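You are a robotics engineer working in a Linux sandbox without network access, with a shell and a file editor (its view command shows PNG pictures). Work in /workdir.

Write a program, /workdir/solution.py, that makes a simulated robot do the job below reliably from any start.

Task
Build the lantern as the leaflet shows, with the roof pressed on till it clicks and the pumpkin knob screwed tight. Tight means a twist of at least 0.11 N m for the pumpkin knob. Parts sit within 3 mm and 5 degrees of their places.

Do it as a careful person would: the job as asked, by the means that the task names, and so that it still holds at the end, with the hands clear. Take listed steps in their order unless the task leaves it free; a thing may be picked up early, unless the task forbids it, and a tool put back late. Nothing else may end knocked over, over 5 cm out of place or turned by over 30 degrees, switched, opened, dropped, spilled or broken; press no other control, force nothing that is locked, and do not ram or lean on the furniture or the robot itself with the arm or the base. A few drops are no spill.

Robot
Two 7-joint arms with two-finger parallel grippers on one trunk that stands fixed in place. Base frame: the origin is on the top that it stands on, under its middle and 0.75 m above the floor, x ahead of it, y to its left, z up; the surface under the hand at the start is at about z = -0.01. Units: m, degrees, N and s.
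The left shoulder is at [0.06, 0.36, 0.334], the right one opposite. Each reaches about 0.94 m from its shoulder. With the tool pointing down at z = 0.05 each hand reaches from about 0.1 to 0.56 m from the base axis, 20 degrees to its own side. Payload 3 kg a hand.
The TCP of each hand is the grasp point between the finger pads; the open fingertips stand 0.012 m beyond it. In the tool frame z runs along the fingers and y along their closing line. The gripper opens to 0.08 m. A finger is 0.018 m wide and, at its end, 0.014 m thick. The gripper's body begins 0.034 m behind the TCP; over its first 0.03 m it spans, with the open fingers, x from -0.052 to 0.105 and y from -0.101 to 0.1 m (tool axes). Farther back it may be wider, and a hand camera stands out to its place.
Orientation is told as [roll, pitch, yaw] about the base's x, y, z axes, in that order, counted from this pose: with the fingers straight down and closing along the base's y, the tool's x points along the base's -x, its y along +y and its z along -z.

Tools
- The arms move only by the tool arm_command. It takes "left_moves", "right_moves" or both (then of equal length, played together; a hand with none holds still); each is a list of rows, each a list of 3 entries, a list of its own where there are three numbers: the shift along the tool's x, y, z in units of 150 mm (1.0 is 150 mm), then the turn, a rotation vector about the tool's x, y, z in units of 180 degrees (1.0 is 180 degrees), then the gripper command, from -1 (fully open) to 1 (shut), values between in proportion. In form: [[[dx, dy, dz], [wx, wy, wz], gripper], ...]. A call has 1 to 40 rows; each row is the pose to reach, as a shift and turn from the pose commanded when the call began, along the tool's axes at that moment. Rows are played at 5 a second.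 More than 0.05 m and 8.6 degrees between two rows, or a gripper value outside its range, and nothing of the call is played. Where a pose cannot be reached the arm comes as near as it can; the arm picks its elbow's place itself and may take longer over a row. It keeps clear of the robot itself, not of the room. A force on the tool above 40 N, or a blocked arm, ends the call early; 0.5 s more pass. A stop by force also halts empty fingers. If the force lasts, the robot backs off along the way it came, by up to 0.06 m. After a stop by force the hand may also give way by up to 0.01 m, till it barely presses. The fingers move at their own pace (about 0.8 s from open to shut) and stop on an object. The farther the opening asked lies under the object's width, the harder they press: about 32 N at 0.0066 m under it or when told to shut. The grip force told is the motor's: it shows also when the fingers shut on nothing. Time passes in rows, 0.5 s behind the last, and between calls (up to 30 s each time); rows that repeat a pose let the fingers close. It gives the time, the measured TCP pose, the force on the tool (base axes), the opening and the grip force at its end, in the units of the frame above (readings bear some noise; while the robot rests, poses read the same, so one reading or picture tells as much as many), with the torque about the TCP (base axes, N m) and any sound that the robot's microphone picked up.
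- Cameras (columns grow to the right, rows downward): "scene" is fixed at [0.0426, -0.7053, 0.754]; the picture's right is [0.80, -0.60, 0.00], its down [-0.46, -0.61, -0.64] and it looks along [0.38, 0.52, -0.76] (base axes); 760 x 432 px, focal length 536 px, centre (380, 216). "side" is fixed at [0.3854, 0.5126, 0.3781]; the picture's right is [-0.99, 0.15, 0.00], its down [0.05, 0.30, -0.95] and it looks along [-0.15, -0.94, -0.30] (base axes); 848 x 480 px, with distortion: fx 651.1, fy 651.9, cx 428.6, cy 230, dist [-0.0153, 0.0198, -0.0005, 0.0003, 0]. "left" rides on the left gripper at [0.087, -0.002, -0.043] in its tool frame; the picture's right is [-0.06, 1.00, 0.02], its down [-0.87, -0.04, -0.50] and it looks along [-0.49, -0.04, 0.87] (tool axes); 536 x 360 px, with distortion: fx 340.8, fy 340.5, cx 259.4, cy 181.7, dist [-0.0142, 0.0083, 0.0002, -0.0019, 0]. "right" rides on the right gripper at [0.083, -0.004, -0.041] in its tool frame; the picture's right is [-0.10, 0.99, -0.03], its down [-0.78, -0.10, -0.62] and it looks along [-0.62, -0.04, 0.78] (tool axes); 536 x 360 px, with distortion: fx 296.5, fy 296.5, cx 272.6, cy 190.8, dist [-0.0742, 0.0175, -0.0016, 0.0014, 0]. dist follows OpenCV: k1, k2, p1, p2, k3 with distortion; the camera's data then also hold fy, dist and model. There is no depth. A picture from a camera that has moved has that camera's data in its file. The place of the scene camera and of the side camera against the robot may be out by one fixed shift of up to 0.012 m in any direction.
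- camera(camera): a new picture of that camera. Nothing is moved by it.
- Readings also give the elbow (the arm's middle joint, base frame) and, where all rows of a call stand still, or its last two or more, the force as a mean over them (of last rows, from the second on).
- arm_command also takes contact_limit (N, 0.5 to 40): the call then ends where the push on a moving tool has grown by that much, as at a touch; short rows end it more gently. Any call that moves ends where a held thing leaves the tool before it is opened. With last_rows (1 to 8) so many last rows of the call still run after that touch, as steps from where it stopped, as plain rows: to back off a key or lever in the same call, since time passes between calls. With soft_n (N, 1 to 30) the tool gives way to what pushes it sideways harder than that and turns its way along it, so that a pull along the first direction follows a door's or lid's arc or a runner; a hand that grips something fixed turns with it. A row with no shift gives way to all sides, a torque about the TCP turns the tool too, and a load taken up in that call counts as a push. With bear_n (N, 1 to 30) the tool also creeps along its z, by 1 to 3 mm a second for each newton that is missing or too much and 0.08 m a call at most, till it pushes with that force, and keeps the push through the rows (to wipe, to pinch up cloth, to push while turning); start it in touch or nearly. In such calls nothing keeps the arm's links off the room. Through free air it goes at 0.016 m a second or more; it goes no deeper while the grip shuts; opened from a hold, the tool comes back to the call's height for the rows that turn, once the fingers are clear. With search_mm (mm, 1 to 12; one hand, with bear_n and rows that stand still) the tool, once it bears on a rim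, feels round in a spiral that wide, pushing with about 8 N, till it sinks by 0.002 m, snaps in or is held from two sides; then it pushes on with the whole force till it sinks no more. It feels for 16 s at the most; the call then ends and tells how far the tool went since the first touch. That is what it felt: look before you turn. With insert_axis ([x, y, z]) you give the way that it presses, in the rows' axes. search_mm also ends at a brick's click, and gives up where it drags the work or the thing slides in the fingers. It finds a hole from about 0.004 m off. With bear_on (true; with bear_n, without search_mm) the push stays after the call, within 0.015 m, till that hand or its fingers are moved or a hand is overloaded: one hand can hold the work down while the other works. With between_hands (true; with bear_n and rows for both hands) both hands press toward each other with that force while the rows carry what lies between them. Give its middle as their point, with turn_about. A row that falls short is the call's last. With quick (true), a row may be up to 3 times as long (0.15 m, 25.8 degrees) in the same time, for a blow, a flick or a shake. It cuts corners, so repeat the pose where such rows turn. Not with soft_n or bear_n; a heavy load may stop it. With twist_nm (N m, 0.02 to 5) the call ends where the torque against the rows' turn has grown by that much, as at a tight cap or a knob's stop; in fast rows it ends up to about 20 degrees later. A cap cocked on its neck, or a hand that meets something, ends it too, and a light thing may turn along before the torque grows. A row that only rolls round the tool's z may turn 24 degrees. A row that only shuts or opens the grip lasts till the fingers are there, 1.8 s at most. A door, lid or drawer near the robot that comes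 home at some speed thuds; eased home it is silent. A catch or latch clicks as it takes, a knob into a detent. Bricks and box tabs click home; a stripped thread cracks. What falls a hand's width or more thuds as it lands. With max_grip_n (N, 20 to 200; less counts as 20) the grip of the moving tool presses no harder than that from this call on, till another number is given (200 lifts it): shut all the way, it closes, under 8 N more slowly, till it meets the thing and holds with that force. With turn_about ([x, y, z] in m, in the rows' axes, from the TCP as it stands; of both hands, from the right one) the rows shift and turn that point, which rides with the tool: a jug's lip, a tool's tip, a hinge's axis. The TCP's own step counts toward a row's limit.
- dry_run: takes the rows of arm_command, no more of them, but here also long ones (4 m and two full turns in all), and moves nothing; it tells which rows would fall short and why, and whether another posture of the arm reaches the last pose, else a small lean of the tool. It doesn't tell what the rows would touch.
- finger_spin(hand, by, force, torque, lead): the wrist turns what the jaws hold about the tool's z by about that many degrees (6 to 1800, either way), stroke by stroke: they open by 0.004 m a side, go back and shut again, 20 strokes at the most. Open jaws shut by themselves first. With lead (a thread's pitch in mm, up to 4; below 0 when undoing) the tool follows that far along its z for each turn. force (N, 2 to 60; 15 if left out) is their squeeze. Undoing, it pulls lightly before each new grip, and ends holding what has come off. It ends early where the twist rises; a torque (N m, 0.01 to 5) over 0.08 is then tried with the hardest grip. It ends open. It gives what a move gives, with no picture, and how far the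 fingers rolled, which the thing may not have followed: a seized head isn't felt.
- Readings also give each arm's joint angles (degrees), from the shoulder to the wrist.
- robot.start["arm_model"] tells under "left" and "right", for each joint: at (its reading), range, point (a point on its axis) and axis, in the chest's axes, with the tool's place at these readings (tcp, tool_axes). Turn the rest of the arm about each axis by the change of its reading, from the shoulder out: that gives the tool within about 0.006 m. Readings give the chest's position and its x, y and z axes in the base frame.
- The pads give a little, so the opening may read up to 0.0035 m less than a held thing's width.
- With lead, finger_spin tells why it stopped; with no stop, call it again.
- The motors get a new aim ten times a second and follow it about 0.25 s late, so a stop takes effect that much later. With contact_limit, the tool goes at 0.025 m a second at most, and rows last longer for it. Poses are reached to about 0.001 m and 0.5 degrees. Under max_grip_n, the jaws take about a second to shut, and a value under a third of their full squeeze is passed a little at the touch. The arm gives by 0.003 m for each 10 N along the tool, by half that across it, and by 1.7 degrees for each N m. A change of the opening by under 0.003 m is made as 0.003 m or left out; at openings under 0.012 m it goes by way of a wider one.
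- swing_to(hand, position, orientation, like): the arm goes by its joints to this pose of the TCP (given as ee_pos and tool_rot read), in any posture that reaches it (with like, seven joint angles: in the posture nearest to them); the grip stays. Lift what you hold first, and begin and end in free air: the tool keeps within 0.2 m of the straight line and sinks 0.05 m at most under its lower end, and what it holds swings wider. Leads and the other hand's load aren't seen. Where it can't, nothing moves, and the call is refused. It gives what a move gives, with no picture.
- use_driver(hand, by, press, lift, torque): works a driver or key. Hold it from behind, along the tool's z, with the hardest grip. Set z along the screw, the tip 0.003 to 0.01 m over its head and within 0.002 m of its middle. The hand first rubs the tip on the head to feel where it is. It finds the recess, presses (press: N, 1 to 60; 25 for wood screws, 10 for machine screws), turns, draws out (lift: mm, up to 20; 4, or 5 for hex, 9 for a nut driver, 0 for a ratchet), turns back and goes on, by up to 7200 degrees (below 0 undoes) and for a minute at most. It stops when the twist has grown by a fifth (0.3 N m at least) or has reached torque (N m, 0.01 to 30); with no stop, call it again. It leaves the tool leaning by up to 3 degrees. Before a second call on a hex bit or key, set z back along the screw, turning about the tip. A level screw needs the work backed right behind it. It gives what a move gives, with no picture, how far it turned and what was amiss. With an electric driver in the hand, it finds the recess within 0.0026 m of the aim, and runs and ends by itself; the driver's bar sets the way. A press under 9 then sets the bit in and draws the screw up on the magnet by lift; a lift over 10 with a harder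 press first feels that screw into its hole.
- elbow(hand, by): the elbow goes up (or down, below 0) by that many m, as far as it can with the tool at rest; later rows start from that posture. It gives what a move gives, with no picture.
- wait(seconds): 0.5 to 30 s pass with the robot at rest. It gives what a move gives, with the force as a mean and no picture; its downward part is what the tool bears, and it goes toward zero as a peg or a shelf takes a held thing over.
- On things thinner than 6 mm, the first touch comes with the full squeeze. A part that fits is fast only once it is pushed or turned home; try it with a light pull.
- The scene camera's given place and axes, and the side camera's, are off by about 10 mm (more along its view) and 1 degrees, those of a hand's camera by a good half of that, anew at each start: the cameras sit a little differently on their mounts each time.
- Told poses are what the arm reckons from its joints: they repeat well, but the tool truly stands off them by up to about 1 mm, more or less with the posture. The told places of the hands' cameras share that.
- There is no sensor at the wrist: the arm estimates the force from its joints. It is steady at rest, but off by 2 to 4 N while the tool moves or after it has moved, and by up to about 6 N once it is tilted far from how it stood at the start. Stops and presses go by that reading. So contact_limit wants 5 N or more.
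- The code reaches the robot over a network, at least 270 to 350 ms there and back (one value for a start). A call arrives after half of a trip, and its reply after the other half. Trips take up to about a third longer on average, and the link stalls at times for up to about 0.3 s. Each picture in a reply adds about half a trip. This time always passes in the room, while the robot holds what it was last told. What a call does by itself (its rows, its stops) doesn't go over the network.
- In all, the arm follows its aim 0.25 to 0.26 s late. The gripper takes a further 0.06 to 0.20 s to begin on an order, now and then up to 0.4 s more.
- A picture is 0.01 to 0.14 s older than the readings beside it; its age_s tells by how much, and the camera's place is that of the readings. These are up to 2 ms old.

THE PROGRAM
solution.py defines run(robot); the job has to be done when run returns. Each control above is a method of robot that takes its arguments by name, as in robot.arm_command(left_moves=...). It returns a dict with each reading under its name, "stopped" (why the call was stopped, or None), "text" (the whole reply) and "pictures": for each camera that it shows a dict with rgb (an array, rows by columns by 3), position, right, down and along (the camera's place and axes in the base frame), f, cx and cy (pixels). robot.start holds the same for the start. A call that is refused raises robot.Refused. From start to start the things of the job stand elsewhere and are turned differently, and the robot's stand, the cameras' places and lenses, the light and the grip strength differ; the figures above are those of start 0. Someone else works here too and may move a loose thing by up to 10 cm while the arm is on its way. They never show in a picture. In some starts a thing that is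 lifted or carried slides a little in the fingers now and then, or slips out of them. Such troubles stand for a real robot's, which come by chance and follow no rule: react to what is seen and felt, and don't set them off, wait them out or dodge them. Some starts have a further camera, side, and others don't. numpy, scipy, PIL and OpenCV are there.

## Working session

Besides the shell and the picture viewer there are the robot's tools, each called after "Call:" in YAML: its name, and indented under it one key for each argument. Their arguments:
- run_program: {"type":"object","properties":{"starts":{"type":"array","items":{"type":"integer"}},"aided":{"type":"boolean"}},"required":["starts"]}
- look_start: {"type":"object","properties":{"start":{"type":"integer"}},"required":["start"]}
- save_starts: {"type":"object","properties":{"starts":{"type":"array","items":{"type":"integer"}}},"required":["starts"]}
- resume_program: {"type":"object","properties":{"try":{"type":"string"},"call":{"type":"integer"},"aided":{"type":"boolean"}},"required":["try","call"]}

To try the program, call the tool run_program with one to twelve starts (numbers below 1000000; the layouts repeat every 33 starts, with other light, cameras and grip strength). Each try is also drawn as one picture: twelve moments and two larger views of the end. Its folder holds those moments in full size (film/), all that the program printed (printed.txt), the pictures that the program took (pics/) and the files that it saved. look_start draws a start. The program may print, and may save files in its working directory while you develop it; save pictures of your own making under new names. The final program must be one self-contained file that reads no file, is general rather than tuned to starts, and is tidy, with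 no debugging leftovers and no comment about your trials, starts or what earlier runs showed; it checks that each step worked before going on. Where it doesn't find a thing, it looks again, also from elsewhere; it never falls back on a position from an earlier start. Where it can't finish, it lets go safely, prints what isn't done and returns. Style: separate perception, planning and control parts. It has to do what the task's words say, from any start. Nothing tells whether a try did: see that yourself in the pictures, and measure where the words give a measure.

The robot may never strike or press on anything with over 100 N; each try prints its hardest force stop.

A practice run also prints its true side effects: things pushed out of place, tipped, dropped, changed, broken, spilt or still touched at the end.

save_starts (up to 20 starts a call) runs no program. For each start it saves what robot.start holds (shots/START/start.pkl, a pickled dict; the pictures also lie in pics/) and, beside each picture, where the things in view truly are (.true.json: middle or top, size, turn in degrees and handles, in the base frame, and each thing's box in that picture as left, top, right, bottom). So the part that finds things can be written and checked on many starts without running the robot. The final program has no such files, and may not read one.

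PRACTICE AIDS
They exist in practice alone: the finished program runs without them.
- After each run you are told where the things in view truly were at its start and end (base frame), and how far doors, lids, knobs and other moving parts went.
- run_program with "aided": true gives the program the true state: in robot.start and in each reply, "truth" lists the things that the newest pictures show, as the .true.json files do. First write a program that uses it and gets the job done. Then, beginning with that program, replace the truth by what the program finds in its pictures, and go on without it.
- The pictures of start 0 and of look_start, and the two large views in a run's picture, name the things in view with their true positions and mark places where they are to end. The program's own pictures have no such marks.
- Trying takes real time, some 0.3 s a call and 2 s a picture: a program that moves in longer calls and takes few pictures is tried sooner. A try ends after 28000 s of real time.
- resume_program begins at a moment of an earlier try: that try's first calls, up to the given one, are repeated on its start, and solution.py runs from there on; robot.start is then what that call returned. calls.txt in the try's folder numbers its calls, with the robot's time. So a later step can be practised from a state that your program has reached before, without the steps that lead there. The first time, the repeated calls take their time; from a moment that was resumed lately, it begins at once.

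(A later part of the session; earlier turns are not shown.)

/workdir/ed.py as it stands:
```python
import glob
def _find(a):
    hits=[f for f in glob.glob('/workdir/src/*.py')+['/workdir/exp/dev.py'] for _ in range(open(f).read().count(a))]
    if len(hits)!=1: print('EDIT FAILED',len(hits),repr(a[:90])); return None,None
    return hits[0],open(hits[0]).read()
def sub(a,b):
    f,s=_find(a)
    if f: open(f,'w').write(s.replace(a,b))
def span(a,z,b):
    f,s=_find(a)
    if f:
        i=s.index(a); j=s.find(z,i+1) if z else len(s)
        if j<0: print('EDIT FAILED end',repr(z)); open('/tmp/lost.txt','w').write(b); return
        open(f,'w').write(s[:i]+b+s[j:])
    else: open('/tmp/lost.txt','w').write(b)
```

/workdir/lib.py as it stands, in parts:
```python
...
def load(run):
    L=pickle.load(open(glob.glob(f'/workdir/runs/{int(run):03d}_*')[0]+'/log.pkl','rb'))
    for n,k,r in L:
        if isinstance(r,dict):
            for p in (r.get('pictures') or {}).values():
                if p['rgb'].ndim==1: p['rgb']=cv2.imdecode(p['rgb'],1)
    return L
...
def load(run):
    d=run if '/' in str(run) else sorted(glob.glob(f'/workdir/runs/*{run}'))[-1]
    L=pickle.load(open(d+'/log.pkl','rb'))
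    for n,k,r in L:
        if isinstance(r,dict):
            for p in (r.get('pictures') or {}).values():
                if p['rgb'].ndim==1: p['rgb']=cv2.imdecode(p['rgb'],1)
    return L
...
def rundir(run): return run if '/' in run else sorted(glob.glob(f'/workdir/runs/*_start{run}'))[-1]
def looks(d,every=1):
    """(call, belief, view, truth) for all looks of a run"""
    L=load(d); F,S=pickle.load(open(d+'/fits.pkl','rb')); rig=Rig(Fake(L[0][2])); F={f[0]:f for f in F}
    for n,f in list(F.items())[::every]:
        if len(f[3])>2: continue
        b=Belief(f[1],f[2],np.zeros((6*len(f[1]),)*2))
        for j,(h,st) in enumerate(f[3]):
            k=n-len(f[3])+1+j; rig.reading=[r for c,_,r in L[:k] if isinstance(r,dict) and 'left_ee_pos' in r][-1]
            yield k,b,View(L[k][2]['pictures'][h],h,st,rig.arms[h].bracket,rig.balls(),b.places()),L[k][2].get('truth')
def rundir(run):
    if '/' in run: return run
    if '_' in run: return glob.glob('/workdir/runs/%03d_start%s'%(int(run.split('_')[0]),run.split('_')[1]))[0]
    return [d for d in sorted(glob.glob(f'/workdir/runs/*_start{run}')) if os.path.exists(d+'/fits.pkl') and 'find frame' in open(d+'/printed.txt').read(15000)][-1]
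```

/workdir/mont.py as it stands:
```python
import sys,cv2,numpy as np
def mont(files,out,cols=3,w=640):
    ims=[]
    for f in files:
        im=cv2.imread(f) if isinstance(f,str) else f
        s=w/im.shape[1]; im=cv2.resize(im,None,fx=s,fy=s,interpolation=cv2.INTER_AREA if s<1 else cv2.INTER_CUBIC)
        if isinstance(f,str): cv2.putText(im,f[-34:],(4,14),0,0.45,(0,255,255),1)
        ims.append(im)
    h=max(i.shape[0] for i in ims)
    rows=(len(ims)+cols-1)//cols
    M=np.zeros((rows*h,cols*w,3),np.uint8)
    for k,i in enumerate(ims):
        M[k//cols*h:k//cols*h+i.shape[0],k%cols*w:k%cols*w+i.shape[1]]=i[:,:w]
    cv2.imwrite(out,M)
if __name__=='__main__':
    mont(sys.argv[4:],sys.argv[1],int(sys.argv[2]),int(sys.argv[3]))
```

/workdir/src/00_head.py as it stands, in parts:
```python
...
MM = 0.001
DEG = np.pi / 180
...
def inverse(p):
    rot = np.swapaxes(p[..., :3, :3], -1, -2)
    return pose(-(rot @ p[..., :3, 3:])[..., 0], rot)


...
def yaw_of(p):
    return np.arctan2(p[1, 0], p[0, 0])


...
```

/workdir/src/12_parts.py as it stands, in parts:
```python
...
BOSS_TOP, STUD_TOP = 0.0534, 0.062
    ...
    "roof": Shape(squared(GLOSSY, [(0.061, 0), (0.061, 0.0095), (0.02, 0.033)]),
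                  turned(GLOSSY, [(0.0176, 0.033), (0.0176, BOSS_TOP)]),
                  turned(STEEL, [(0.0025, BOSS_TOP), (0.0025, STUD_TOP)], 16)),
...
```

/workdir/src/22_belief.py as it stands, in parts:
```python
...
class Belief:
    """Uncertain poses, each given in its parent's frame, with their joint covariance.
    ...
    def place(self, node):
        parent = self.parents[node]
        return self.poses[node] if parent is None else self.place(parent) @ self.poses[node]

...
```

```bash
cd /workdir && python3 - <<'E'
from ed import *
sub('[(0.0176, 0.033), (0.0176, BOSS_TOP)]','[(0.0178, 0.033), (0.0178, BOSS_TOP - 0.002), (0.0162, BOSS_TOP)]')
from lib import *
for s in ('22','30','15','26','16','7'):
    d=rundir(s); F,S=pickle.load(open(d+'/fits.pkl','rb')); a=min(x[0] for x in S if x[1]=='roof'); z=min([x[0] for x in S if x[1]=='knob']+[9999])
    F=list({f[0]:f for f in F}.values()); P0=[Belief(f[1],f[2]).place('frame') for f in F if f[0]<=a][-1]; out=[]
    for f in F:
        if a-20<f[0]<z+10:
            b=Belief(f[1],f[2]); D=inverse(P0)@b.place('frame'); out.append('%d:%.1f,%.1f,%.1f'%(f[0],D[0,3]/MM,D[1,3]/MM,yaw_of(D)/DEG))
    print(s,' '.join(out[::max(1,len(out)//14)]))
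E
./sh 22 | grep -B3 "depth roof" | grep -E "camera left|update" | head -2 | cut -c1-200; for s in 30 15 26 16 7; do echo $s; ./sh $s | grep -E "depth roof" | cut -c1-120; done
```

```text
22 300:0.0,0.0,-0.0 318:0.0,0.0,-0.0 346:1.9,-2.6,1.7 362:2.2,-2.7,1.9 378:2.3,-2.7,2.0 394:2.3,-2.7,2.0 410:2.3,-2.7,2.0 426:2.3,-2.7,2.0 442:2.3,-2.6,2.0 458:2.4,-2.8,2.1 474:2.2,-2.4,2.0 490:2.3,-2.6,2.0 506:2.1,-2.3,1.9 522:2.1,-2.3,1.9 538:1.7,-1.9,1.5 554:1.5,-1.7,1.5 570:1.6,-1.8,1.6
30 311:-0.2,-0.2,0.2 323:-0.2,-0.0,0.1 338:-0.1,-0.0,0.1 355:-0.3,0.5,-0.8 375:-2.1,2.4,-0.7 387:-2.0,1.9,-0.9 399:-2.1,1.7,-0.9 411:-1.9,1.5,-0.9 423:-1.9,1.4,-0.9 435:-2.0,1.3,-0.9 447:-2.0,1.3,-1.0 459:-2.1,1.3,-1.0 471:-2.1,1.4,-1.0 483:-2.2,1.3,-1.0 495:-2.1,1.3,-1.0 513:-2.0,1.0,-1.1
15 333:0.1,0.0,-0.0 337:0.1,0.0,-0.0 341:0.2,0.1,0.0 345:0.1,0.0,0.0 351:0.0,0.0,-0.0 360:0.1,0.1,0.0 364:0.1,0.1,0.0 375:0.1,0.1,0.0 384:0.2,0.1,0.0 388:0.2,0.1,0.0 400:0.2,0.2,-0.0 404:0.3,0.2,-0.1 408:0.3,0.3,-0.1 412:0.4,0.3,-0.1 416:0.4,0.3,-0.1 420:0.4,0.4,-0.0 424:0.4,0.4,-0.1 428:0.4,0.4,-0.1 432:0.4,0.5,-0.0 441:0.4,0.5,-0.1 449:0.4,0.4,-0.1
26 316:0.2,0.1,-0.0 319:0.1,-0.1,-0.0 322:0.1,0.0,-0.0 325:0.2,0.1,-0.1 328:0.2,-0.2,-0.1 333:0.0,0.0,-0.0 340:0.1,0.2,-0.1 344:0.2,0.2,-0.1 352:0.1,0.3,-0.1 360:-0.0,0.3,-0.0 364:-0.0,0.3,-0.0 376:-0.1,0.2,0.1 380:-0.1,0.2,0.1 384:-0.1,0.2,0.1 388:-0.1,0.2,0.1 392:-0.1,0.2,0.1 396:-0.1,0.2,0.1 400:-0.1,0.2,0.1 404:-0.1,0.2,0.1 408:-0.1,0.2,0.1 419:-0.1,0.2,0.1 423:-0.0,0.2,0.2 427:-0.0,0.2,0.2
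16 324:-0.0,-0.0,-0.0 328:0.0,0.0,-0.0 332:-0.0,-0.0,-0.0 336:-0.0,0.0,-0.0 342:0.0,0.0,0.0 351:0.1,0.1,-0.0 355:0.1,0.2,-0.0 361:0.1,0.2,-0.0 370:-0.1,0.2,-0.0 374:-0.1,0.2,-0.0 386:-0.1,-0.0,-0.0 390:-0.0,-0.1,-0.0 394:-0.0,-0.2,-0.0 398:-0.0,-0.2,-0.0 402:0.0,-0.2,-0.0 406:-0.0,-0.2,-0.1 410:-0.1,-0.2,-0.1 414:-0.0,-0.1,-0.1 425:-0.1,-0.2,-0.1
7 289:0.1,0.0,-0.0 293:0.1,0.0,0.0 297:0.1,0.0,0.0 301:-0.0,-0.0,-0.0 307:0.0,0.0,0.0 314:-0.0,-0.1,-0.0 318:-0.0,-0.0,-0.0 337:-0.0,0.1,-0.0 341:-0.0,0.1,-0.0 355:-0.0,0.1,-0.0 367:-0.0,0.1,-0.0 371:-0.0,0.1,-0.0 383:0.2,0.2,-0.2 387:0.1,0.1,-0.2 391:0.1,0.0,-0.2 395:0.0,0.0,-0.2 399:0.0,-0.0,-0.2 403:-0.0,-0.0,-0.2 407:-0.0,-0.0,-0.1 411:-0.0,-0.0,-0.1 415:-0.0,-0.1,-0.1 427:-0.0,-0.1,-0.1 433:0.1,-0.1,-0.1
  #373 camera left cpu 50
  update *frame=0/0~0+56/69~13 holder=31/31~0+68/87~19 knob=0/9~0+25/29~1 *roof=211/280~32+54/76~13
30
  depth roof [[-0.74,0.05,2.54],[-0.92,-1.08,1.39],[-1.39,-0.42,2.05],[-0.26,-0.61,1.88]]
  depth roof [[-0.72,0.34,2.61],[-0.84,-0.46,1.08],[-1.18,0.01,2.09],[-0.37,-0.13,1.59]]
  depth roof [[-0.99,-0.34,2.4],[-1.11,-1.1,1.33],[-1.43,-0.66,1.94],[-0.67,-0.79,1.79]]
  depth roof [[-1.19,-0.33,2.34],[-1.29,-0.94,1.5],[-1.56,-0.58,2.31],[-0.93,-0.69,1.53]]
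  depth roof [[-1.2,-0.2,4.14],[-1.44,-1.64,3.56],[-2.04,-0.8,3.67],[-0.59,-1.04,4.02]]
15
  depth roof [[-0.11,-0.29,3.35],[-0.01,-0.47,3.54],[-0.15,-0.43,3.42],[0.02,-0.33,3.46]]
26
  depth roof [[0.13,0.04,3.98],[0.28,0.13,4.0],[0.25,0.01,3.84],[0.16,0.16,4.14]]
16
  depth roof [[-0.12,0.32,3.87],[-0.4,0.2,4.02],[-0.32,0.4,3.83],[-0.2,0.12,4.06]]
7
  depth roof [[0.15,0.14,4.01],[0.14,0.07,4.04],[0.11,0.11,4.27],[0.18,0.1,3.78]]
```

```bash
cd /workdir && ./sh 22 | awk '/STEP roof/,/#347 /' | grep -E "update|STEP|Setb|misfit" | cut -c1-200; cat zm.py | head -20; grep -E "^start 22|frame" runs/026_start22/*.txt | head -0
```

```text
STEP roof at 318 cpu 46
  update frame=49/63~14 *roof=228/233~5
  update frame=35/40~5 *roof=270/310~19
STEP roof at 333 cpu 47
  update *frame=0/0~0+46/75~27 holder=32/32~0+69/87~18 knob=0/0~0+25/30~2 yellow=0/0~0+15/16~0 green=0/0~0+16/17~0 *roof=216/283~31+62/80~14
  misfit roof [[-0.34,-0.66,-36.44],[-0.35,-0.59,-36.45],[-0.31,-0.62,-36.73],[-0.39,-0.63,-36.16]]
  update *frame=0/0~0+40/70~30 holder=27/27~0+69/87~18 knob=0/6~0+26/30~1 green=0/0~0+16/16~0 *roof=212/283~34+58/78~12
  update *frame=0/0~0+60/73~13 holder=27/27~0+69/87~18 knob=0/8~0+26/30~1 green=0/0~0+10/12~0 *roof=195/292~49+48/79~19
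  misfit roof [[2.19,-0.54,-4.1],[2.38,-3.81,-3.23],[0.65,-2.27,-4.21],[3.92,-2.08,-3.12]]
"""zm.py START n x0 y0 x1 y1 [n ...]: zoomed overlay"""
from lib import *
run=sys.argv[1]; d=rundir(run); L=load(d); F,S=pickle.load(open(d+'/fits.pkl','rb')); ims=[]
rig=Rig(Fake(L[0][2])); A=list(map(int,sys.argv[2:]))
for k,x0,y0,x1,y1 in zip(*[iter(A)]*5):
    n=[f for f in F if f[0]>=k][0][0]; f=[x for x in F if x[0]==n][-1]; b=Belief(f[1],f[2],np.zeros((6*len(f[1]),)*2))
    h,st=f[3][k-n-1]; rig.reading=[r for c,_,r in L[:k] if isinstance(r,dict) and 'left_ee_pos' in r][-1]
    v=View(L[k][2]['pictures'][h],h,st,rig.arms[h].bracket,rig.balls(),b.places()); s=4; ims.append(draw(b,v,s=s)[y0*s:y1*s,x0*s:x1*s])
H=max(i.shape[0] for i in ims); cv2.imwrite('v/a.png',np.hstack([np.pad(i,((0,H-i.shape[0]),(0,4),(0,0))) for i in ims]))
```

```bash
cd /workdir && python3 zm.py 22 342 150 40 370 300 346 150 40 370 300; python3 - <<'E'
from lib import *
L=load(rundir('22')); last=None
for k,(n,_,r) in enumerate(L):
    for t in (r.get('truth') or []) if isinstance(r,dict) else []:
        if t['name']=='lantern frame' and (t['centre'],t['yaw'])!=last: last=(t['centre'],t['yaw']); print(k,last)
E
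```

```text
0 ([0.243, -0.134, 0.039], -178.0)
896 ([0.244, -0.133, 0.039], 170.0)
```

View /workdir/v/a.png

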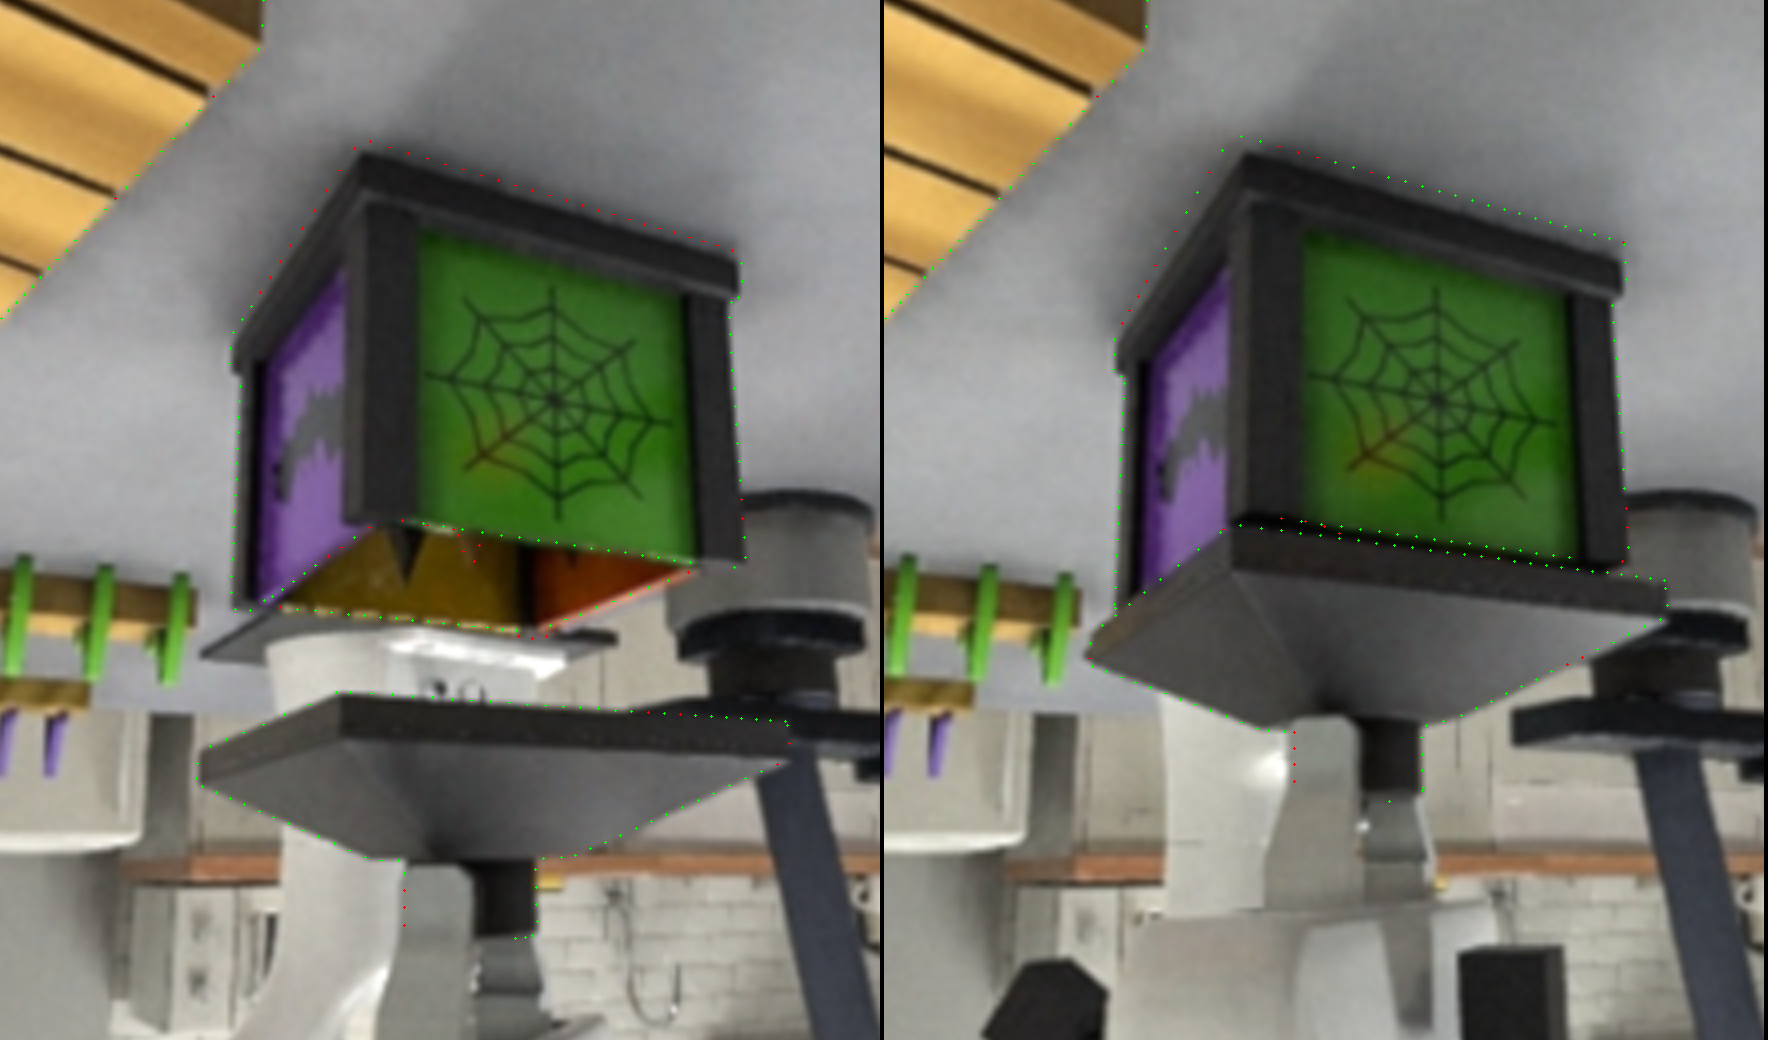

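```bash
cd /workdir && wc src/* && cat mk && cat src/00_head* src/10_shapes* src/12_parts*
```

```text
   118    445   3320 src/00_head.py
    96    629   5126 src/10_shapes.py
    47    316   2713 src/12_parts.py
    98    695   4992 src/14_kinematics.py
   106    747   6041 src/15_robot.py
   114    763   6508 src/20_view.py
   140    792   6723 src/22_belief.py
   112    743   6087 src/24_search.py
    83    609   4801 src/26_relief.py
   144    860   7585 src/28_scene.py
   152    922   8027 src/30_space.py
   266   1817  15318 src/32_planner.py
    99    447   4510 src/40_rig.py
   133    685   6659 src/42_mover.py
   321   1645  15789 src/44_builder.py
  2029  12115 104199 total
#!/bin/bash
# mk [extra files]: builds solution.py from src plus extras
cd /workdir; cat src/*.py "$@" > solution.py; python3 -m py_compile solution.py
"""Builds the toy lantern: candle, four panes, roof and pumpkin knob.

The file has four parts: geometry, perception, planning and control.
Lengths are in metres and angles in radians, except where the robot is spoken to.
"""
import itertools
from collections import namedtuple

import cv2
import numpy as np
from scipy import ndimage
from scipy.optimize import linear_sum_assignment
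from scipy.spatial import ConvexHull, cKDTree
from scipy.spatial.transform import Rotation

# ======================================================================================
# GEOMETRY
# ======================================================================================

MM = 0.001
DEG = np.pi / 180
HANDS = ("left", "right")
UP = np.array([0.0, 0.0, 1.0])
TOOL_DOWN = np.diag([-1.0, 1.0, -1.0])
TABLE = np.array([(-0.1, -1.0), (0.7, 0.5)])  # the corners of the area that is searched
FENCE = np.array([(-0.4, -1.0), (0.62, 0.9)])  # the arms stay in here, clear of the walls
TALLEST = 0.28  # no thing on the table is higher


def other(hand):
    return HANDS[1 - HANDS.index(hand)]


def wrap(angle, period=2 * np.pi):
    return (angle + period / 2) % period - period / 2


def unit(v):
    return v / np.maximum(np.linalg.norm(v, axis=-1, keepdims=True), 1e-12)


def ramp(x, zero, one):
    return np.clip((x - zero) / (one - zero), 0, 1)


def turn(axis, angle):
    """Rotation matrices about coordinate axis 0, 1 or 2; the angle may be an array."""
    c, s = np.cos(angle), np.sin(angle)
    i, j = (axis + 1) % 3, (axis + 2) % 3
    rot = np.zeros(np.shape(angle) + (3, 3))
    rot[..., axis, axis] = 1
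    rot[..., i, i], rot[..., j, j], rot[..., i, j], rot[..., j, i] = c, c, -s, s
    return rot


def rot_exp(vector):
    return Rotation.from_rotvec(vector).as_matrix()


def rot_log(rot):
    return Rotation.from_matrix(rot).as_rotvec()


def pose(position=(0, 0, 0), rot=np.eye(3)):
    """4 x 4 poses from positions and rotations."""
    position, rot = np.asarray(position, float), np.asarray(rot, float)
    out = np.zeros(np.broadcast_shapes(position.shape[:-1], rot.shape[:-2]) + (4, 4))
    out[..., :3, :3], out[..., :3, 3], out[..., 3, 3] = rot, position, 1
    return out


def inverse(p):
    rot = np.swapaxes(p[..., :3, :3], -1, -2)
    return pose(-(rot @ p[..., :3, 3:])[..., 0], rot)


def apply(p, points):
    return np.asarray(points) @ p[:3, :3].T + p[:3, 3]


def shifted(p, shift):
    """The pose moved along the base's axes."""
    return pose(p[..., :3, 3] + shift, p[..., :3, :3])


def nudge(step):
    """The pose for a step of three shifts and a rotation vector."""
    return pose(step[:3], rot_exp(step[3:]))


def blend(a, b, share):
    """The pose that share of the way from a to b."""
    step = inverse(a) @ b
    return a @ nudge(share * np.append(step[:3, 3], rot_log(step[:3, :3])))


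def upright(x, y, z, yaw=0.0):
    return pose((x, y, z), turn(2, yaw))


def yaw_of(p):
    return np.arctan2(p[1, 0], p[0, 0])


def lean_of(p):
    return np.arccos(np.clip(p[2, 2], -1, 1))


def gap(a, b):
    """Distance and angle between two poses."""
    return (np.linalg.norm(a[:3, 3] - b[:3, 3]),
            np.linalg.norm(rot_log(a[:3, :3].T @ b[:3, :3])))


def thinned(points, cell):
    return points[np.unique(np.round(points / cell), axis=0, return_index=True)[1]]


class Solid:
    """A convex piece of a part. Its faces across y lose their colour when seen flatter than the gloss angle."""

    def __init__(self, colour, corners, gloss=0.0):
        self.colour, self.corners, self.gloss = colour, np.asarray(corners, float), gloss
        self.breadth = np.median(np.ptp(self.corners, axis=0))
        hull = ConvexHull(self.corners)
        self.planes = np.unique(hull.equations.round(7), axis=0)
        face, k = np.nonzero(hull.neighbors > np.arange(len(hull.simplices))[:, None])
        sides = np.stack([hull.equations[face], hull.equations[hull.neighbors[face, k]]], 1)
        ends = np.stack([hull.simplices[face, (k + 1) % 3], hull.simplices[face, (k + 2) % 3]], 1)
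        bent = (sides[:, 0, :3] * sides[:, 1, :3]).sum(1) < 1 - 1e-7
        self.sides, self.edges = sides[bent], self.corners[ends[bent]]

    def outline(self, eye, spacing):
        """Points of the outline as seen from the eye, and the outward direction at each."""
        facing = self.sides @ np.append(eye, 1) / np.linalg.norm(self.edges.mean(1) - eye, axis=1)[:, None]
        shown = facing > np.sin(self.gloss) * abs(self.sides[..., 1])
        rim = shown.sum(1) == 1
        start, along = self.edges[rim, 0], self.edges[rim, 1] - self.edges[rim, 0]
        normal = np.cross(along, unit(start - eye))
        length = np.linalg.norm(normal, axis=1)
        normal = unit(normal) * np.sign((normal * self.sides[rim][~shown[rim], :3]).sum(1))[:, None]
        marks = np.arange(spacing / 2, length.sum(), spacing)
        edge = np.searchsorted(np.cumsum(length), marks).clip(0, len(length) - 1)
        share = 1 - (np.cumsum(length)[edge] - marks) / length[edge]
        return start[edge] + share[:, None] * along[edge], normal[edge]

    def skin(self, spacing=0.004):
        """Points all over the surface."""
        axes = [np.linspace(low, high, int((high - low) / spacing) + 2)
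                for low, high in zip(self.corners.min(0), self.corners.max(0))]
        points = np.stack(np.meshgrid(*axes), -1).reshape(-1, 3)
        height = (points @ self.planes[:, :3].T + self.planes[:, 3]).max(1)
        return np.vstack([self.corners, points[(height < 0.2 * spacing) & (height > -0.8 * spacing)]])

    def entry(self, eye, points):
        """Where the rays to the points enter the solid, as a share of the way (inf: nowhere)."""
        height = self.planes @ np.append(eye, 1)
        rate = (points - eye) @ self.planes[:, :3].T + 1e-15
        share = -height / rate
        first = np.where(rate < 0, share, 0).max(1)
        last = np.where(rate > 0, share, np.inf).min(1)
        return np.where(first < last, first, np.inf)


class Shape:
    """A part as a set of solids. Its origin is the middle of its foot, with z up."""

    def __init__(self, *solids):
        self.solids = solids
        corners = np.vstack([s.corners for s in solids])
        self.low, self.high = corners.min(0), corners.max(0)
        self.middle = (self.low + self.high) / 2
        self.skin = np.vstack([s.skin() for s in solids])
        self.balls = np.insert(thinned(self.skin, 0.012), 3, 0.01, axis=1)
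        self.radius = np.linalg.norm(corners - self.middle, axis=1).max()

    def first_hit(self, eye, points):
        """For each ray: the share of the way at which it meets the shape, and the colour there."""
        shares = np.array([s.entry(eye, points) for s in self.solids])
        return shares.min(0), np.array([s.colour for s in self.solids])[shares.argmin(0)]

    def hides(self, eye, points):
        near = np.linalg.norm(np.cross(unit(points - eye), self.middle - eye), axis=1) < self.radius
        near[near] = self.first_hit(eye, points[near])[0] < 1
        return near

    def outline(self, eye, spacing, rim):
        """The visible colour borders: points, outward directions and the colours inside."""
        solids = [s for s in self.solids if s is self.solids[0] or s.breadth > 3.5 * rim]
        pieces = [s.outline(eye, spacing) for s in solids]
        points, outward = (np.vstack(x) for x in zip(*pieces))
        colours = np.concatenate([np.full(len(p[0]), s.colour) for p, s in zip(pieces, solids)])
        for beside in (0.05 * rim, rim) * (len(self.solids) > 1):
            share, colour = self.first_hit(eye, points + beside * outward)
            shown = np.isinf(share) | ((share > 0.98) & (colour != colours))
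            points, outward, colours = points[shown], outward[shown], colours[shown]
        return points, outward, colours


def block(colour, xs, ys, zs, yaw=0.0, gloss=0.0):
    return Solid(colour, np.array(list(itertools.product(xs, ys, zs))) @ turn(2, yaw).T, gloss)


def turned(colour, profile, sides=32):
    """A solid of revolution from (radius, height) pairs."""
    angles = np.arange(sides) * 2 * np.pi / sides
    return Solid(colour, [(r * np.cos(a), r * np.sin(a), z) for r, z in profile for a in angles])


def squared(colour, profile):
    """A solid with a square section from (half width, height) pairs."""
    return Solid(colour, [(x * w, y * w, z) for w, z in profile for x in (-1, 1) for y in (-1, 1)])


BLACK, GLOSSY, STEEL, ORANGE, YELLOW, GREEN, PURPLE, CREAM, GOLD, WOOD, VIVID = range(11)
FLOOR, RING_TOP, POST_TOP, SLOT, ROOF_SEAT = 0.014, 0.0205, 0.092, 0.048, 0.085
BOSS_TOP, STUD_TOP = 0.0534, 0.062
PANE_HALF, PANE_TOP = 0.0445, 0.077
HOLDER_SLOTS = [pose((0, y, 0.007)) for y in (-0.069, -0.023, 0.023, 0.069)]

# In the leaflet's order, which also runs clockwise round the frame as seen from above.
PANES = {"yellow pane": YELLOW, "purple pane": PURPLE, "green pane": GREEN, "orange pane": ORANGE}

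# Where each part belongs, in the order of the work: (the part that takes it, its pose there).
SEATS = {"candle": ("frame", pose(FLOOR * UP)),
         **{name: ("frame", pose(rot=turn(2, -k * np.pi / 2)) @ pose((0, SLOT, FLOOR))) for k, name in enumerate(PANES)},
         "roof": ("frame", pose(ROOF_SEAT * UP)), "knob": ("roof", pose(BOSS_TOP * UP))}


def frame_shape():
    solids = [squared(BLACK, [(0.058, 0), (0.058, FLOOR - MM), (0.057, FLOOR)]),
              turned(GOLD, [(0.0235, RING_TOP - 0.3 * MM), (0.0235, RING_TOP)], 48),
              turned(BLACK, [(0.0195, RING_TOP), (0.0195, RING_TOP + 0.01 * MM)], 48)]
    post, height = (0.045, 0.055), (FLOOR, POST_TOP - 0.3 * MM)
    for yaw in np.arange(4) * np.pi / 2:
        solids.append(block(BLACK, post, post, height, yaw))
        for rib in ((0.0415, 0.046), (0.05, 0.055)):
            solids.append(block(BLACK, (0.0415, 0.045), rib, height, yaw))
            solids.append(block(BLACK, rib, (0.0415, 0.045), height, yaw))
    return Shape(*solids)


SHAPES = {
    "frame": frame_shape(),
    "holder": Shape(block(WOOD, (-0.04, 0.04), (-0.088, 0.088), (0, 0.018))),
    "roof": Shape(squared(GLOSSY, [(0.061, 0), (0.061, 0.0095), (0.02, 0.033)]),
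                  turned(GLOSSY, [(0.0178, 0.033), (0.0178, BOSS_TOP - 0.002), (0.0162, BOSS_TOP)]),
                  turned(STEEL, [(0.0025, BOSS_TOP), (0.0025, STUD_TOP)], 16)),
    "candle": Shape(turned(CREAM, [(0.019, 0), (0.019, 0.055)], 48),
                    turned(GOLD, [(0.002, 0.053), (0.0045, 0.06), (0.0007, 0.071)], 12)),
    "knob": Shape(turned(ORANGE, [(0.0157 * np.cos(a), 0.013 + 0.012 * np.sin(a))
                                  for a in np.linspace(-1.2, 1.2, 9)], 24),
                  turned(ORANGE, [(0.0098, 0), (0.0098, 0.006)], 24),
                  turned(GREEN, [(0.0026, 0.022), (0.0021, 0.029)], 12)),
    **{name: Shape(block(colour, (-PANE_HALF, PANE_HALF), (-0.0015, 0.0015), (0, PANE_TOP), gloss=16 * DEG))
       for name, colour in PANES.items()},
}
FULL_HOLDER = Shape(Solid(VIVID, SHAPES["holder"].solids[0].corners),
                    *(Solid(VIVID, apply(slot, SHAPES["green pane"].solids[0].corners)) for slot in HOLDER_SLOTS))
```

```bash
cd /workdir && cat src/20_view* src/22_belief*
```

```text
# ======================================================================================
# PERCEPTION
# ======================================================================================

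# colour: (hue, hue tolerance, least saturation, most saturation)
HUES = {ORANGE: (19, 13, 0.62, 2), YELLOW: (47, 13, 0.45, 2), GREEN: (100, 32, 0.38, 2),
        PURPLE: (275, 32, 0.33, 2), CREAM: (50, 30, 0.095, 0.33), GOLD: (42, 22, 0.45, 2),
        WOOD: (27, 15, 0.33, 0.85), VIVID: (0, 360, 0.33, 2)}
GAMMA = 2.2


def likeness(colour, rgb):
    """How much each value, balanced on the table top, looks like the colour: from 0 to 1."""
    hsv = cv2.cvtColor(np.asarray(rgb, np.float32).reshape(1, -1, 3), cv2.COLOR_RGB2HSV)
    hue, saturation, value = np.moveaxis(hsv.reshape(rgb.shape), -1, 0)
    if colour in (BLACK, GLOSSY):
        return ramp(value, 0.9, 0.45) * ramp(saturation * value, 0.2, 0.1)
    if colour == STEEL:
        return ramp(value, 0.35, 0.9) * ramp(saturation, 0.35, 0.2)
    middle, tolerance, least, most = HUES[colour]
    return (ramp(abs(wrap(hue - middle, 360)), 1.25 * tolerance, 0.75 * tolerance)
            * ramp(saturation, 0.7 * least, 1.2 * least)
            * ramp(saturation, 1.15 * most, 0.9 * most) * ramp(value, 0.1, 0.22))


def likenesses(colours, rgb):
    """The same with one colour for each row."""
    like = np.zeros(rgb.shape[:-1])
    for colour in np.unique(colours):
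        like[colours == colour] = likeness(colour, rgb[colours == colour])
    return like


def sample(image, pixels, how=cv2.INTER_LINEAR):
    """The image's values at an array of (column, row) pairs."""
    flat = np.asarray(pixels, np.float32).reshape(-1, 2)
    grid = np.pad(flat, ((0, -len(flat) % 256 or 256), (0, 0))).reshape(-1, 256, 2)
    values = cv2.remap(image, grid, None, how, borderMode=cv2.BORDER_REPLICATE)
    return values.reshape((-1,) + image.shape[2:])[:len(flat)].reshape(pixels.shape[:-1] + image.shape[2:])


class View:
    """A picture of a hand's camera, undistorted and balanced so that the table top is (1, 1, 1)."""

    COARSE = 4

    def __init__(self, picture, hand, stance, bracket, robot_balls, places):
        told = camera_pose(picture)
        self.hand, self.stance, self.bracket = hand, stance, bracket
        self.lens = np.array([[picture["f"], 0, picture["cx"] - 0.5],
                              [0, picture.get("fy", picture["f"]), picture["cy"] - 0.5], [0, 0, 1]])
        self.height, self.width = picture["rgb"].shape[:2]
        maps = cv2.initUndistortRectifyMap(self.lens, np.asarray(picture.get("dist", np.zeros(5)), float),
                                           None, self.lens, (self.width, self.height), cv2.CV_32FC1)
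        raw = cv2.remap(np.asarray(picture["rgb"], np.uint8), *maps, cv2.INTER_CUBIC,
                        borderMode=cv2.BORDER_REPLICATE)
        pixels = self.grid(self.COARSE)
        self.robot_depth = ball_depth(robot_balls, told[:3, 3], unit(self.rays(told, pixels))).astype(np.float32)
        spots, bare = self.on_level(told, pixels, 0.0), np.isinf(self.robot_depth)
        for name, place in places.items():
            bare[bare] = ~SHAPES[name].hides(apply(inverse(place), told[:3, 3]), apply(inverse(place), spots[bare]))
        white = self._table_colour(sample(cv2.blur(raw, (3, 3)), pixels).astype(np.float32), spots, bare)
        self.light = cv2.GaussianBlur((raw / white) ** GAMMA, (0, 0), 0.6)

    @staticmethod
    def _table_colour(colours, spots, bare):
        top = colours.max(-1)
        grey = bare & (np.ptp(colours, axis=-1) < 0.3 * top) & (top > 0.55 * np.percentile(top, 80))
        table = grey & (abs(spots[..., 0] - 0.22) < 0.2) & (abs(spots[..., 1]) < 0.9)
        chosen = next(m for m in (table, grey, top >= 0) if m.sum() > 150)
        return np.median(colours[chosen], axis=0).clip(10)

    def grid(self, step):
        return np.stack(np.meshgrid(np.arange(0, self.width, step), np.arange(0, self.height, step)), -1)

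    def colours(self, pixels):
        return sample(self.light, pixels) ** (1 / GAMMA)

    def project(self, camera, points):
        """Pixels of the points, and whether they lie in the picture with no robot in the way."""
        local = (points - camera[:3, 3]) @ camera[:3, :3]
        pixels = local[..., :2] / np.maximum(local[..., 2:], 0.01) * np.diag(self.lens)[:2] + self.lens[:2, 2]
        free = sample(self.robot_depth, pixels / self.COARSE, cv2.INTER_NEAREST) > np.linalg.norm(local, axis=-1)
        return pixels, (free & (local[..., 2] > 0.02) & (pixels > 3).all(-1)
                        & (pixels < (self.width - 4, self.height - 4)).all(-1))

    def rays(self, camera, pixels):
        plane = (pixels - self.lens[:2, 2]) / np.diag(self.lens)[:2]
        return plane @ camera[:3, :2].T + camera[:3, 2]

    def on_level(self, camera, pixels, z):
        rays = self.rays(camera, pixels)
        return camera[:3, 3] + rays * (z - camera[2, 3]) / np.minimum(rays[..., 2:], -0.01)

    def borders(self, pixels, normals, colours, reach):
        """Looks along each normal for the border of a colour: (offset, confidence, whether the colour is inside)."""
        steps = np.arange(-reach - 3, reach + 3.1, 0.5)
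        line = pixels[:, None] + steps[:, None] * normals[:, None]
        across = (normals[:, ::-1] * (1.2, -1.2))[:, None]
        profile = sample(self.light, np.stack([line - across, line, line + across])).mean(0)
        like = likenesses(colours, profile ** (1 / GAMMA))
        profile[colours == ORANGE] *= (0.3, 1, 1.5)  # on orange, red changes as much with the shading
        slope = np.linalg.norm(profile[:, 6:-4] - profile[:, 4:-6], axis=2)
        before, here, after = slope[:, :-2], slope[:, 1:-1], slope[:, 2:]
        faint = 0.01 + 0.1 * np.linalg.norm(profile[:, 6:-6], axis=2)
        contrast = np.maximum(like[:, 1:-11], like[:, 3:-9]) - np.minimum(like[:, 9:-3], like[:, 11:-1])
        contrast = np.maximum(contrast, 0.3 * ramp(here / faint, 1, 2.5) * (colours == GLOSSY)[:, None])
        strength = ramp(contrast, 0.05, 0.5) * here / (here + faint) * ((here >= before) & (here > after))
        best = (strength * np.exp(-0.7 * (steps[6:-6] / reach) ** 2)).argmax(1)
        before, here, after, strength = (x[np.arange(len(best)), best] for x in (before, here, after, strength))
        fine = 0.25 * (after - before) / np.maximum(2 * here - before - after, 1e-6)
        return steps[6:-6][best] + fine.clip(-0.5, 0.5), strength, like[:, 2 * reach] > 0.5


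def spread(x, y, z, roll=0.0, pitch=0.0, yaw=0.0):
    """The doubt about a pose in its own axes, from millimetres and degrees."""
    return np.array([x * MM, y * MM, z * MM, roll * DEG, pitch * DEG, yaw * DEG])


class Belief:
    """Uncertain poses, each given in its parent's frame, with their joint covariance.

    Its nodes are the table, the parts, each hand's camera mount (named as the hand)
    and the stances: where a tool truly stood when a picture was taken.
    """

    def __init__(self, poses=(), parents=(), cov=np.zeros((0, 0))):
        self.poses, self.parents, self.cov = dict(poses), dict(parents), cov.copy()

    def copy(self):
        return Belief(self.poses, self.parents, self.cov)

    def parts(self):
        return [node for node in self.poses if node in SHAPES]

    def rows(self, node):
        return 6 * list(self.poses).index(node) + np.arange(6)

    def put(self, node, parent, local, doubt):
        if node in self.poses:
            self.drop(node)
        self.poses[node], self.parents[node] = local, parent
        self.cov = np.pad(self.cov, (0, 6))
        self.loosen(node, doubt)

    def drop(self, node):
        rows = self.rows(node)
        self.cov = np.delete(np.delete(self.cov, rows, 0), rows, 1)
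        del self.poses[node], self.parents[node]

    def loosen(self, node, doubt):
        rows = self.rows(node)
        self.cov[rows, rows] += doubt ** 2

    def inherit(self, node, source, share):
        """Lets a share of the source's error be part of the node's error too."""
        self.cov[self.rows(node)] += share * self.cov[self.rows(source)]
        self.cov[:, self.rows(node)] += share * self.cov[:, self.rows(source)]

    def chain(self, node):
        return [] if node is None else self.chain(self.parents[node]) + [node]

    def children(self, node):
        return [part for part in self.parts() if self.parents[part] == node]

    def place(self, node):
        parent = self.parents[node]
        return self.poses[node] if parent is None else self.place(parent) @ self.poses[node]

    def places(self):
        return {part: self.place(part) for part in self.parts()}

    def camera(self, view):
        return self.poses[view.stance] @ view.bracket @ self.poses[view.hand]


def visible_outline(belief, view, name, spacing=4):
    """A part's colour borders as the view should show them, in the part's frame."""
    shape, place, camera = SHAPES[name], belief.place(name), belief.camera(view)
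    eye = apply(inverse(place), camera[:3, 3])
    pixel = np.linalg.norm(eye - shape.middle) / view.lens[0, 0]
    points, outward, colours = shape.outline(eye, spacing * pixel, 1.5 * pixel)
    shown = view.project(camera, apply(place, points))[1]
    for cover in belief.parts():
        if cover != name and shown.any():
            relative = inverse(belief.place(cover)) @ place
            beside = points[shown] + 1.5 * pixel * outward[shown]
            shown[shown] = ~(SHAPES[cover].hides(apply(relative, eye), apply(relative, points[shown]))
                             | SHAPES[cover].hides(apply(relative, eye), apply(relative, beside)))
    return points[shown], outward[shown], colours[shown]


def in_view(belief, view, name):
    shape = SHAPES[name]
    corners = np.array(list(itertools.product(*zip(shape.low, shape.middle, shape.high))))
    return view.project(belief.camera(view), apply(belief.place(name), corners))[1].mean()


def edge_terms(belief, view, name, outline, reach):
    """What the view shows at each border point, and the slope of its misfit in pixels along the state."""
    place, camera = belief.place(name), belief.camera(view)
    points, outward = apply(place, outline[0]), outline[1] @ place[:3, :3].T
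    seen, normal = apply(inverse(camera), points), (outward @ camera[:3, :3])[:, :2]
    borders = view.borders(view.project(camera, points)[0], unit(normal), outline[2], reach)
    slopes = np.zeros((len(points), len(belief.cov)))
    movers = [(node, belief.place(node), 1) for node in belief.chain(name)]
    for node, frame, sign in movers + [(view.stance, belief.poses[view.stance], -1), (view.hand, camera, -1)]:
        along = outward @ frame[:3, :3]
        slopes[:, belief.rows(node)] += sign * np.hstack([along, np.cross(apply(inverse(frame), points), along)])
    return *borders, slopes * (view.lens[0, 0] / seen[:, 2] / np.linalg.norm(normal, axis=1))[:, None]


def fit(prior, views, names, reaches=(8, 5, 3, 2, 2)):
    """Moves the belief until the parts' outlines lie on the edges in the views.

    Returns the new belief and, for each part, an array with a row for each view: the numbers of
    border points that were confirmed, that were looked for, and that showed the colour but no edge.
    """
    belief, size = prior.copy(), len(prior.cov)
    step = np.zeros(size)
    for count, reach in enumerate(reaches):
        if count in (0, len(reaches) - 2):
            outlines = {(k, name): visible_outline(belief, view, name)
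                        for k, view in enumerate(views) for name in names if in_view(belief, view, name)}
        stiffness, pull = np.zeros((size, size)), np.zeros(size)
        tally = {name: np.zeros((len(views), 3)) for name in names}
        for (k, name), outline in outlines.items():
            if len(outline[0]):
                misfit, confidence, filled, slopes = edge_terms(belief, views[k], name, outline, reach)
                met = (confidence > 0.15) & (abs(misfit) < 1.3)
                tally[name][k] = met.sum(), len(met), (filled & ~met).sum()
                weight = confidence / (1 + (4 * misfit / reach) ** 2)
                if belief.parents[name] == "table":
                    weight[outline[0][:, 2] < MM] *= 0.2  # the contact shadow blurs a part's foot
                weight /= 0.5 + weight.sum() / 80  # errors along one outline are not independent
                stiffness += slopes.T @ (slopes * weight[:, None])
                pull += slopes.T @ (weight * misfit)
        belief.cov = np.linalg.solve(np.eye(size) + prior.cov @ stiffness, prior.cov)
        step = belief.cov @ (pull + stiffness @ step)
        belief.poses = {node: local @ nudge(move)
                        for (node, local), move in zip(prior.poses.items(), step.reshape(-1, 6))}
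    belief.cov = (belief.cov + belief.cov.T) / 2
    return belief, tally


def support(counts, excuse=0.0):
    """The share of an outline that was confirmed; a handful of points counts for little.

    Shadow, gloss or a backdrop of the same colour can hide an edge: that much of such points is excused.
    """
    confirmed, sought, edgeless = np.reshape(counts, (-1, 3)).sum(0)
    return confirmed / (sought - excuse * edgeless + 5)
```

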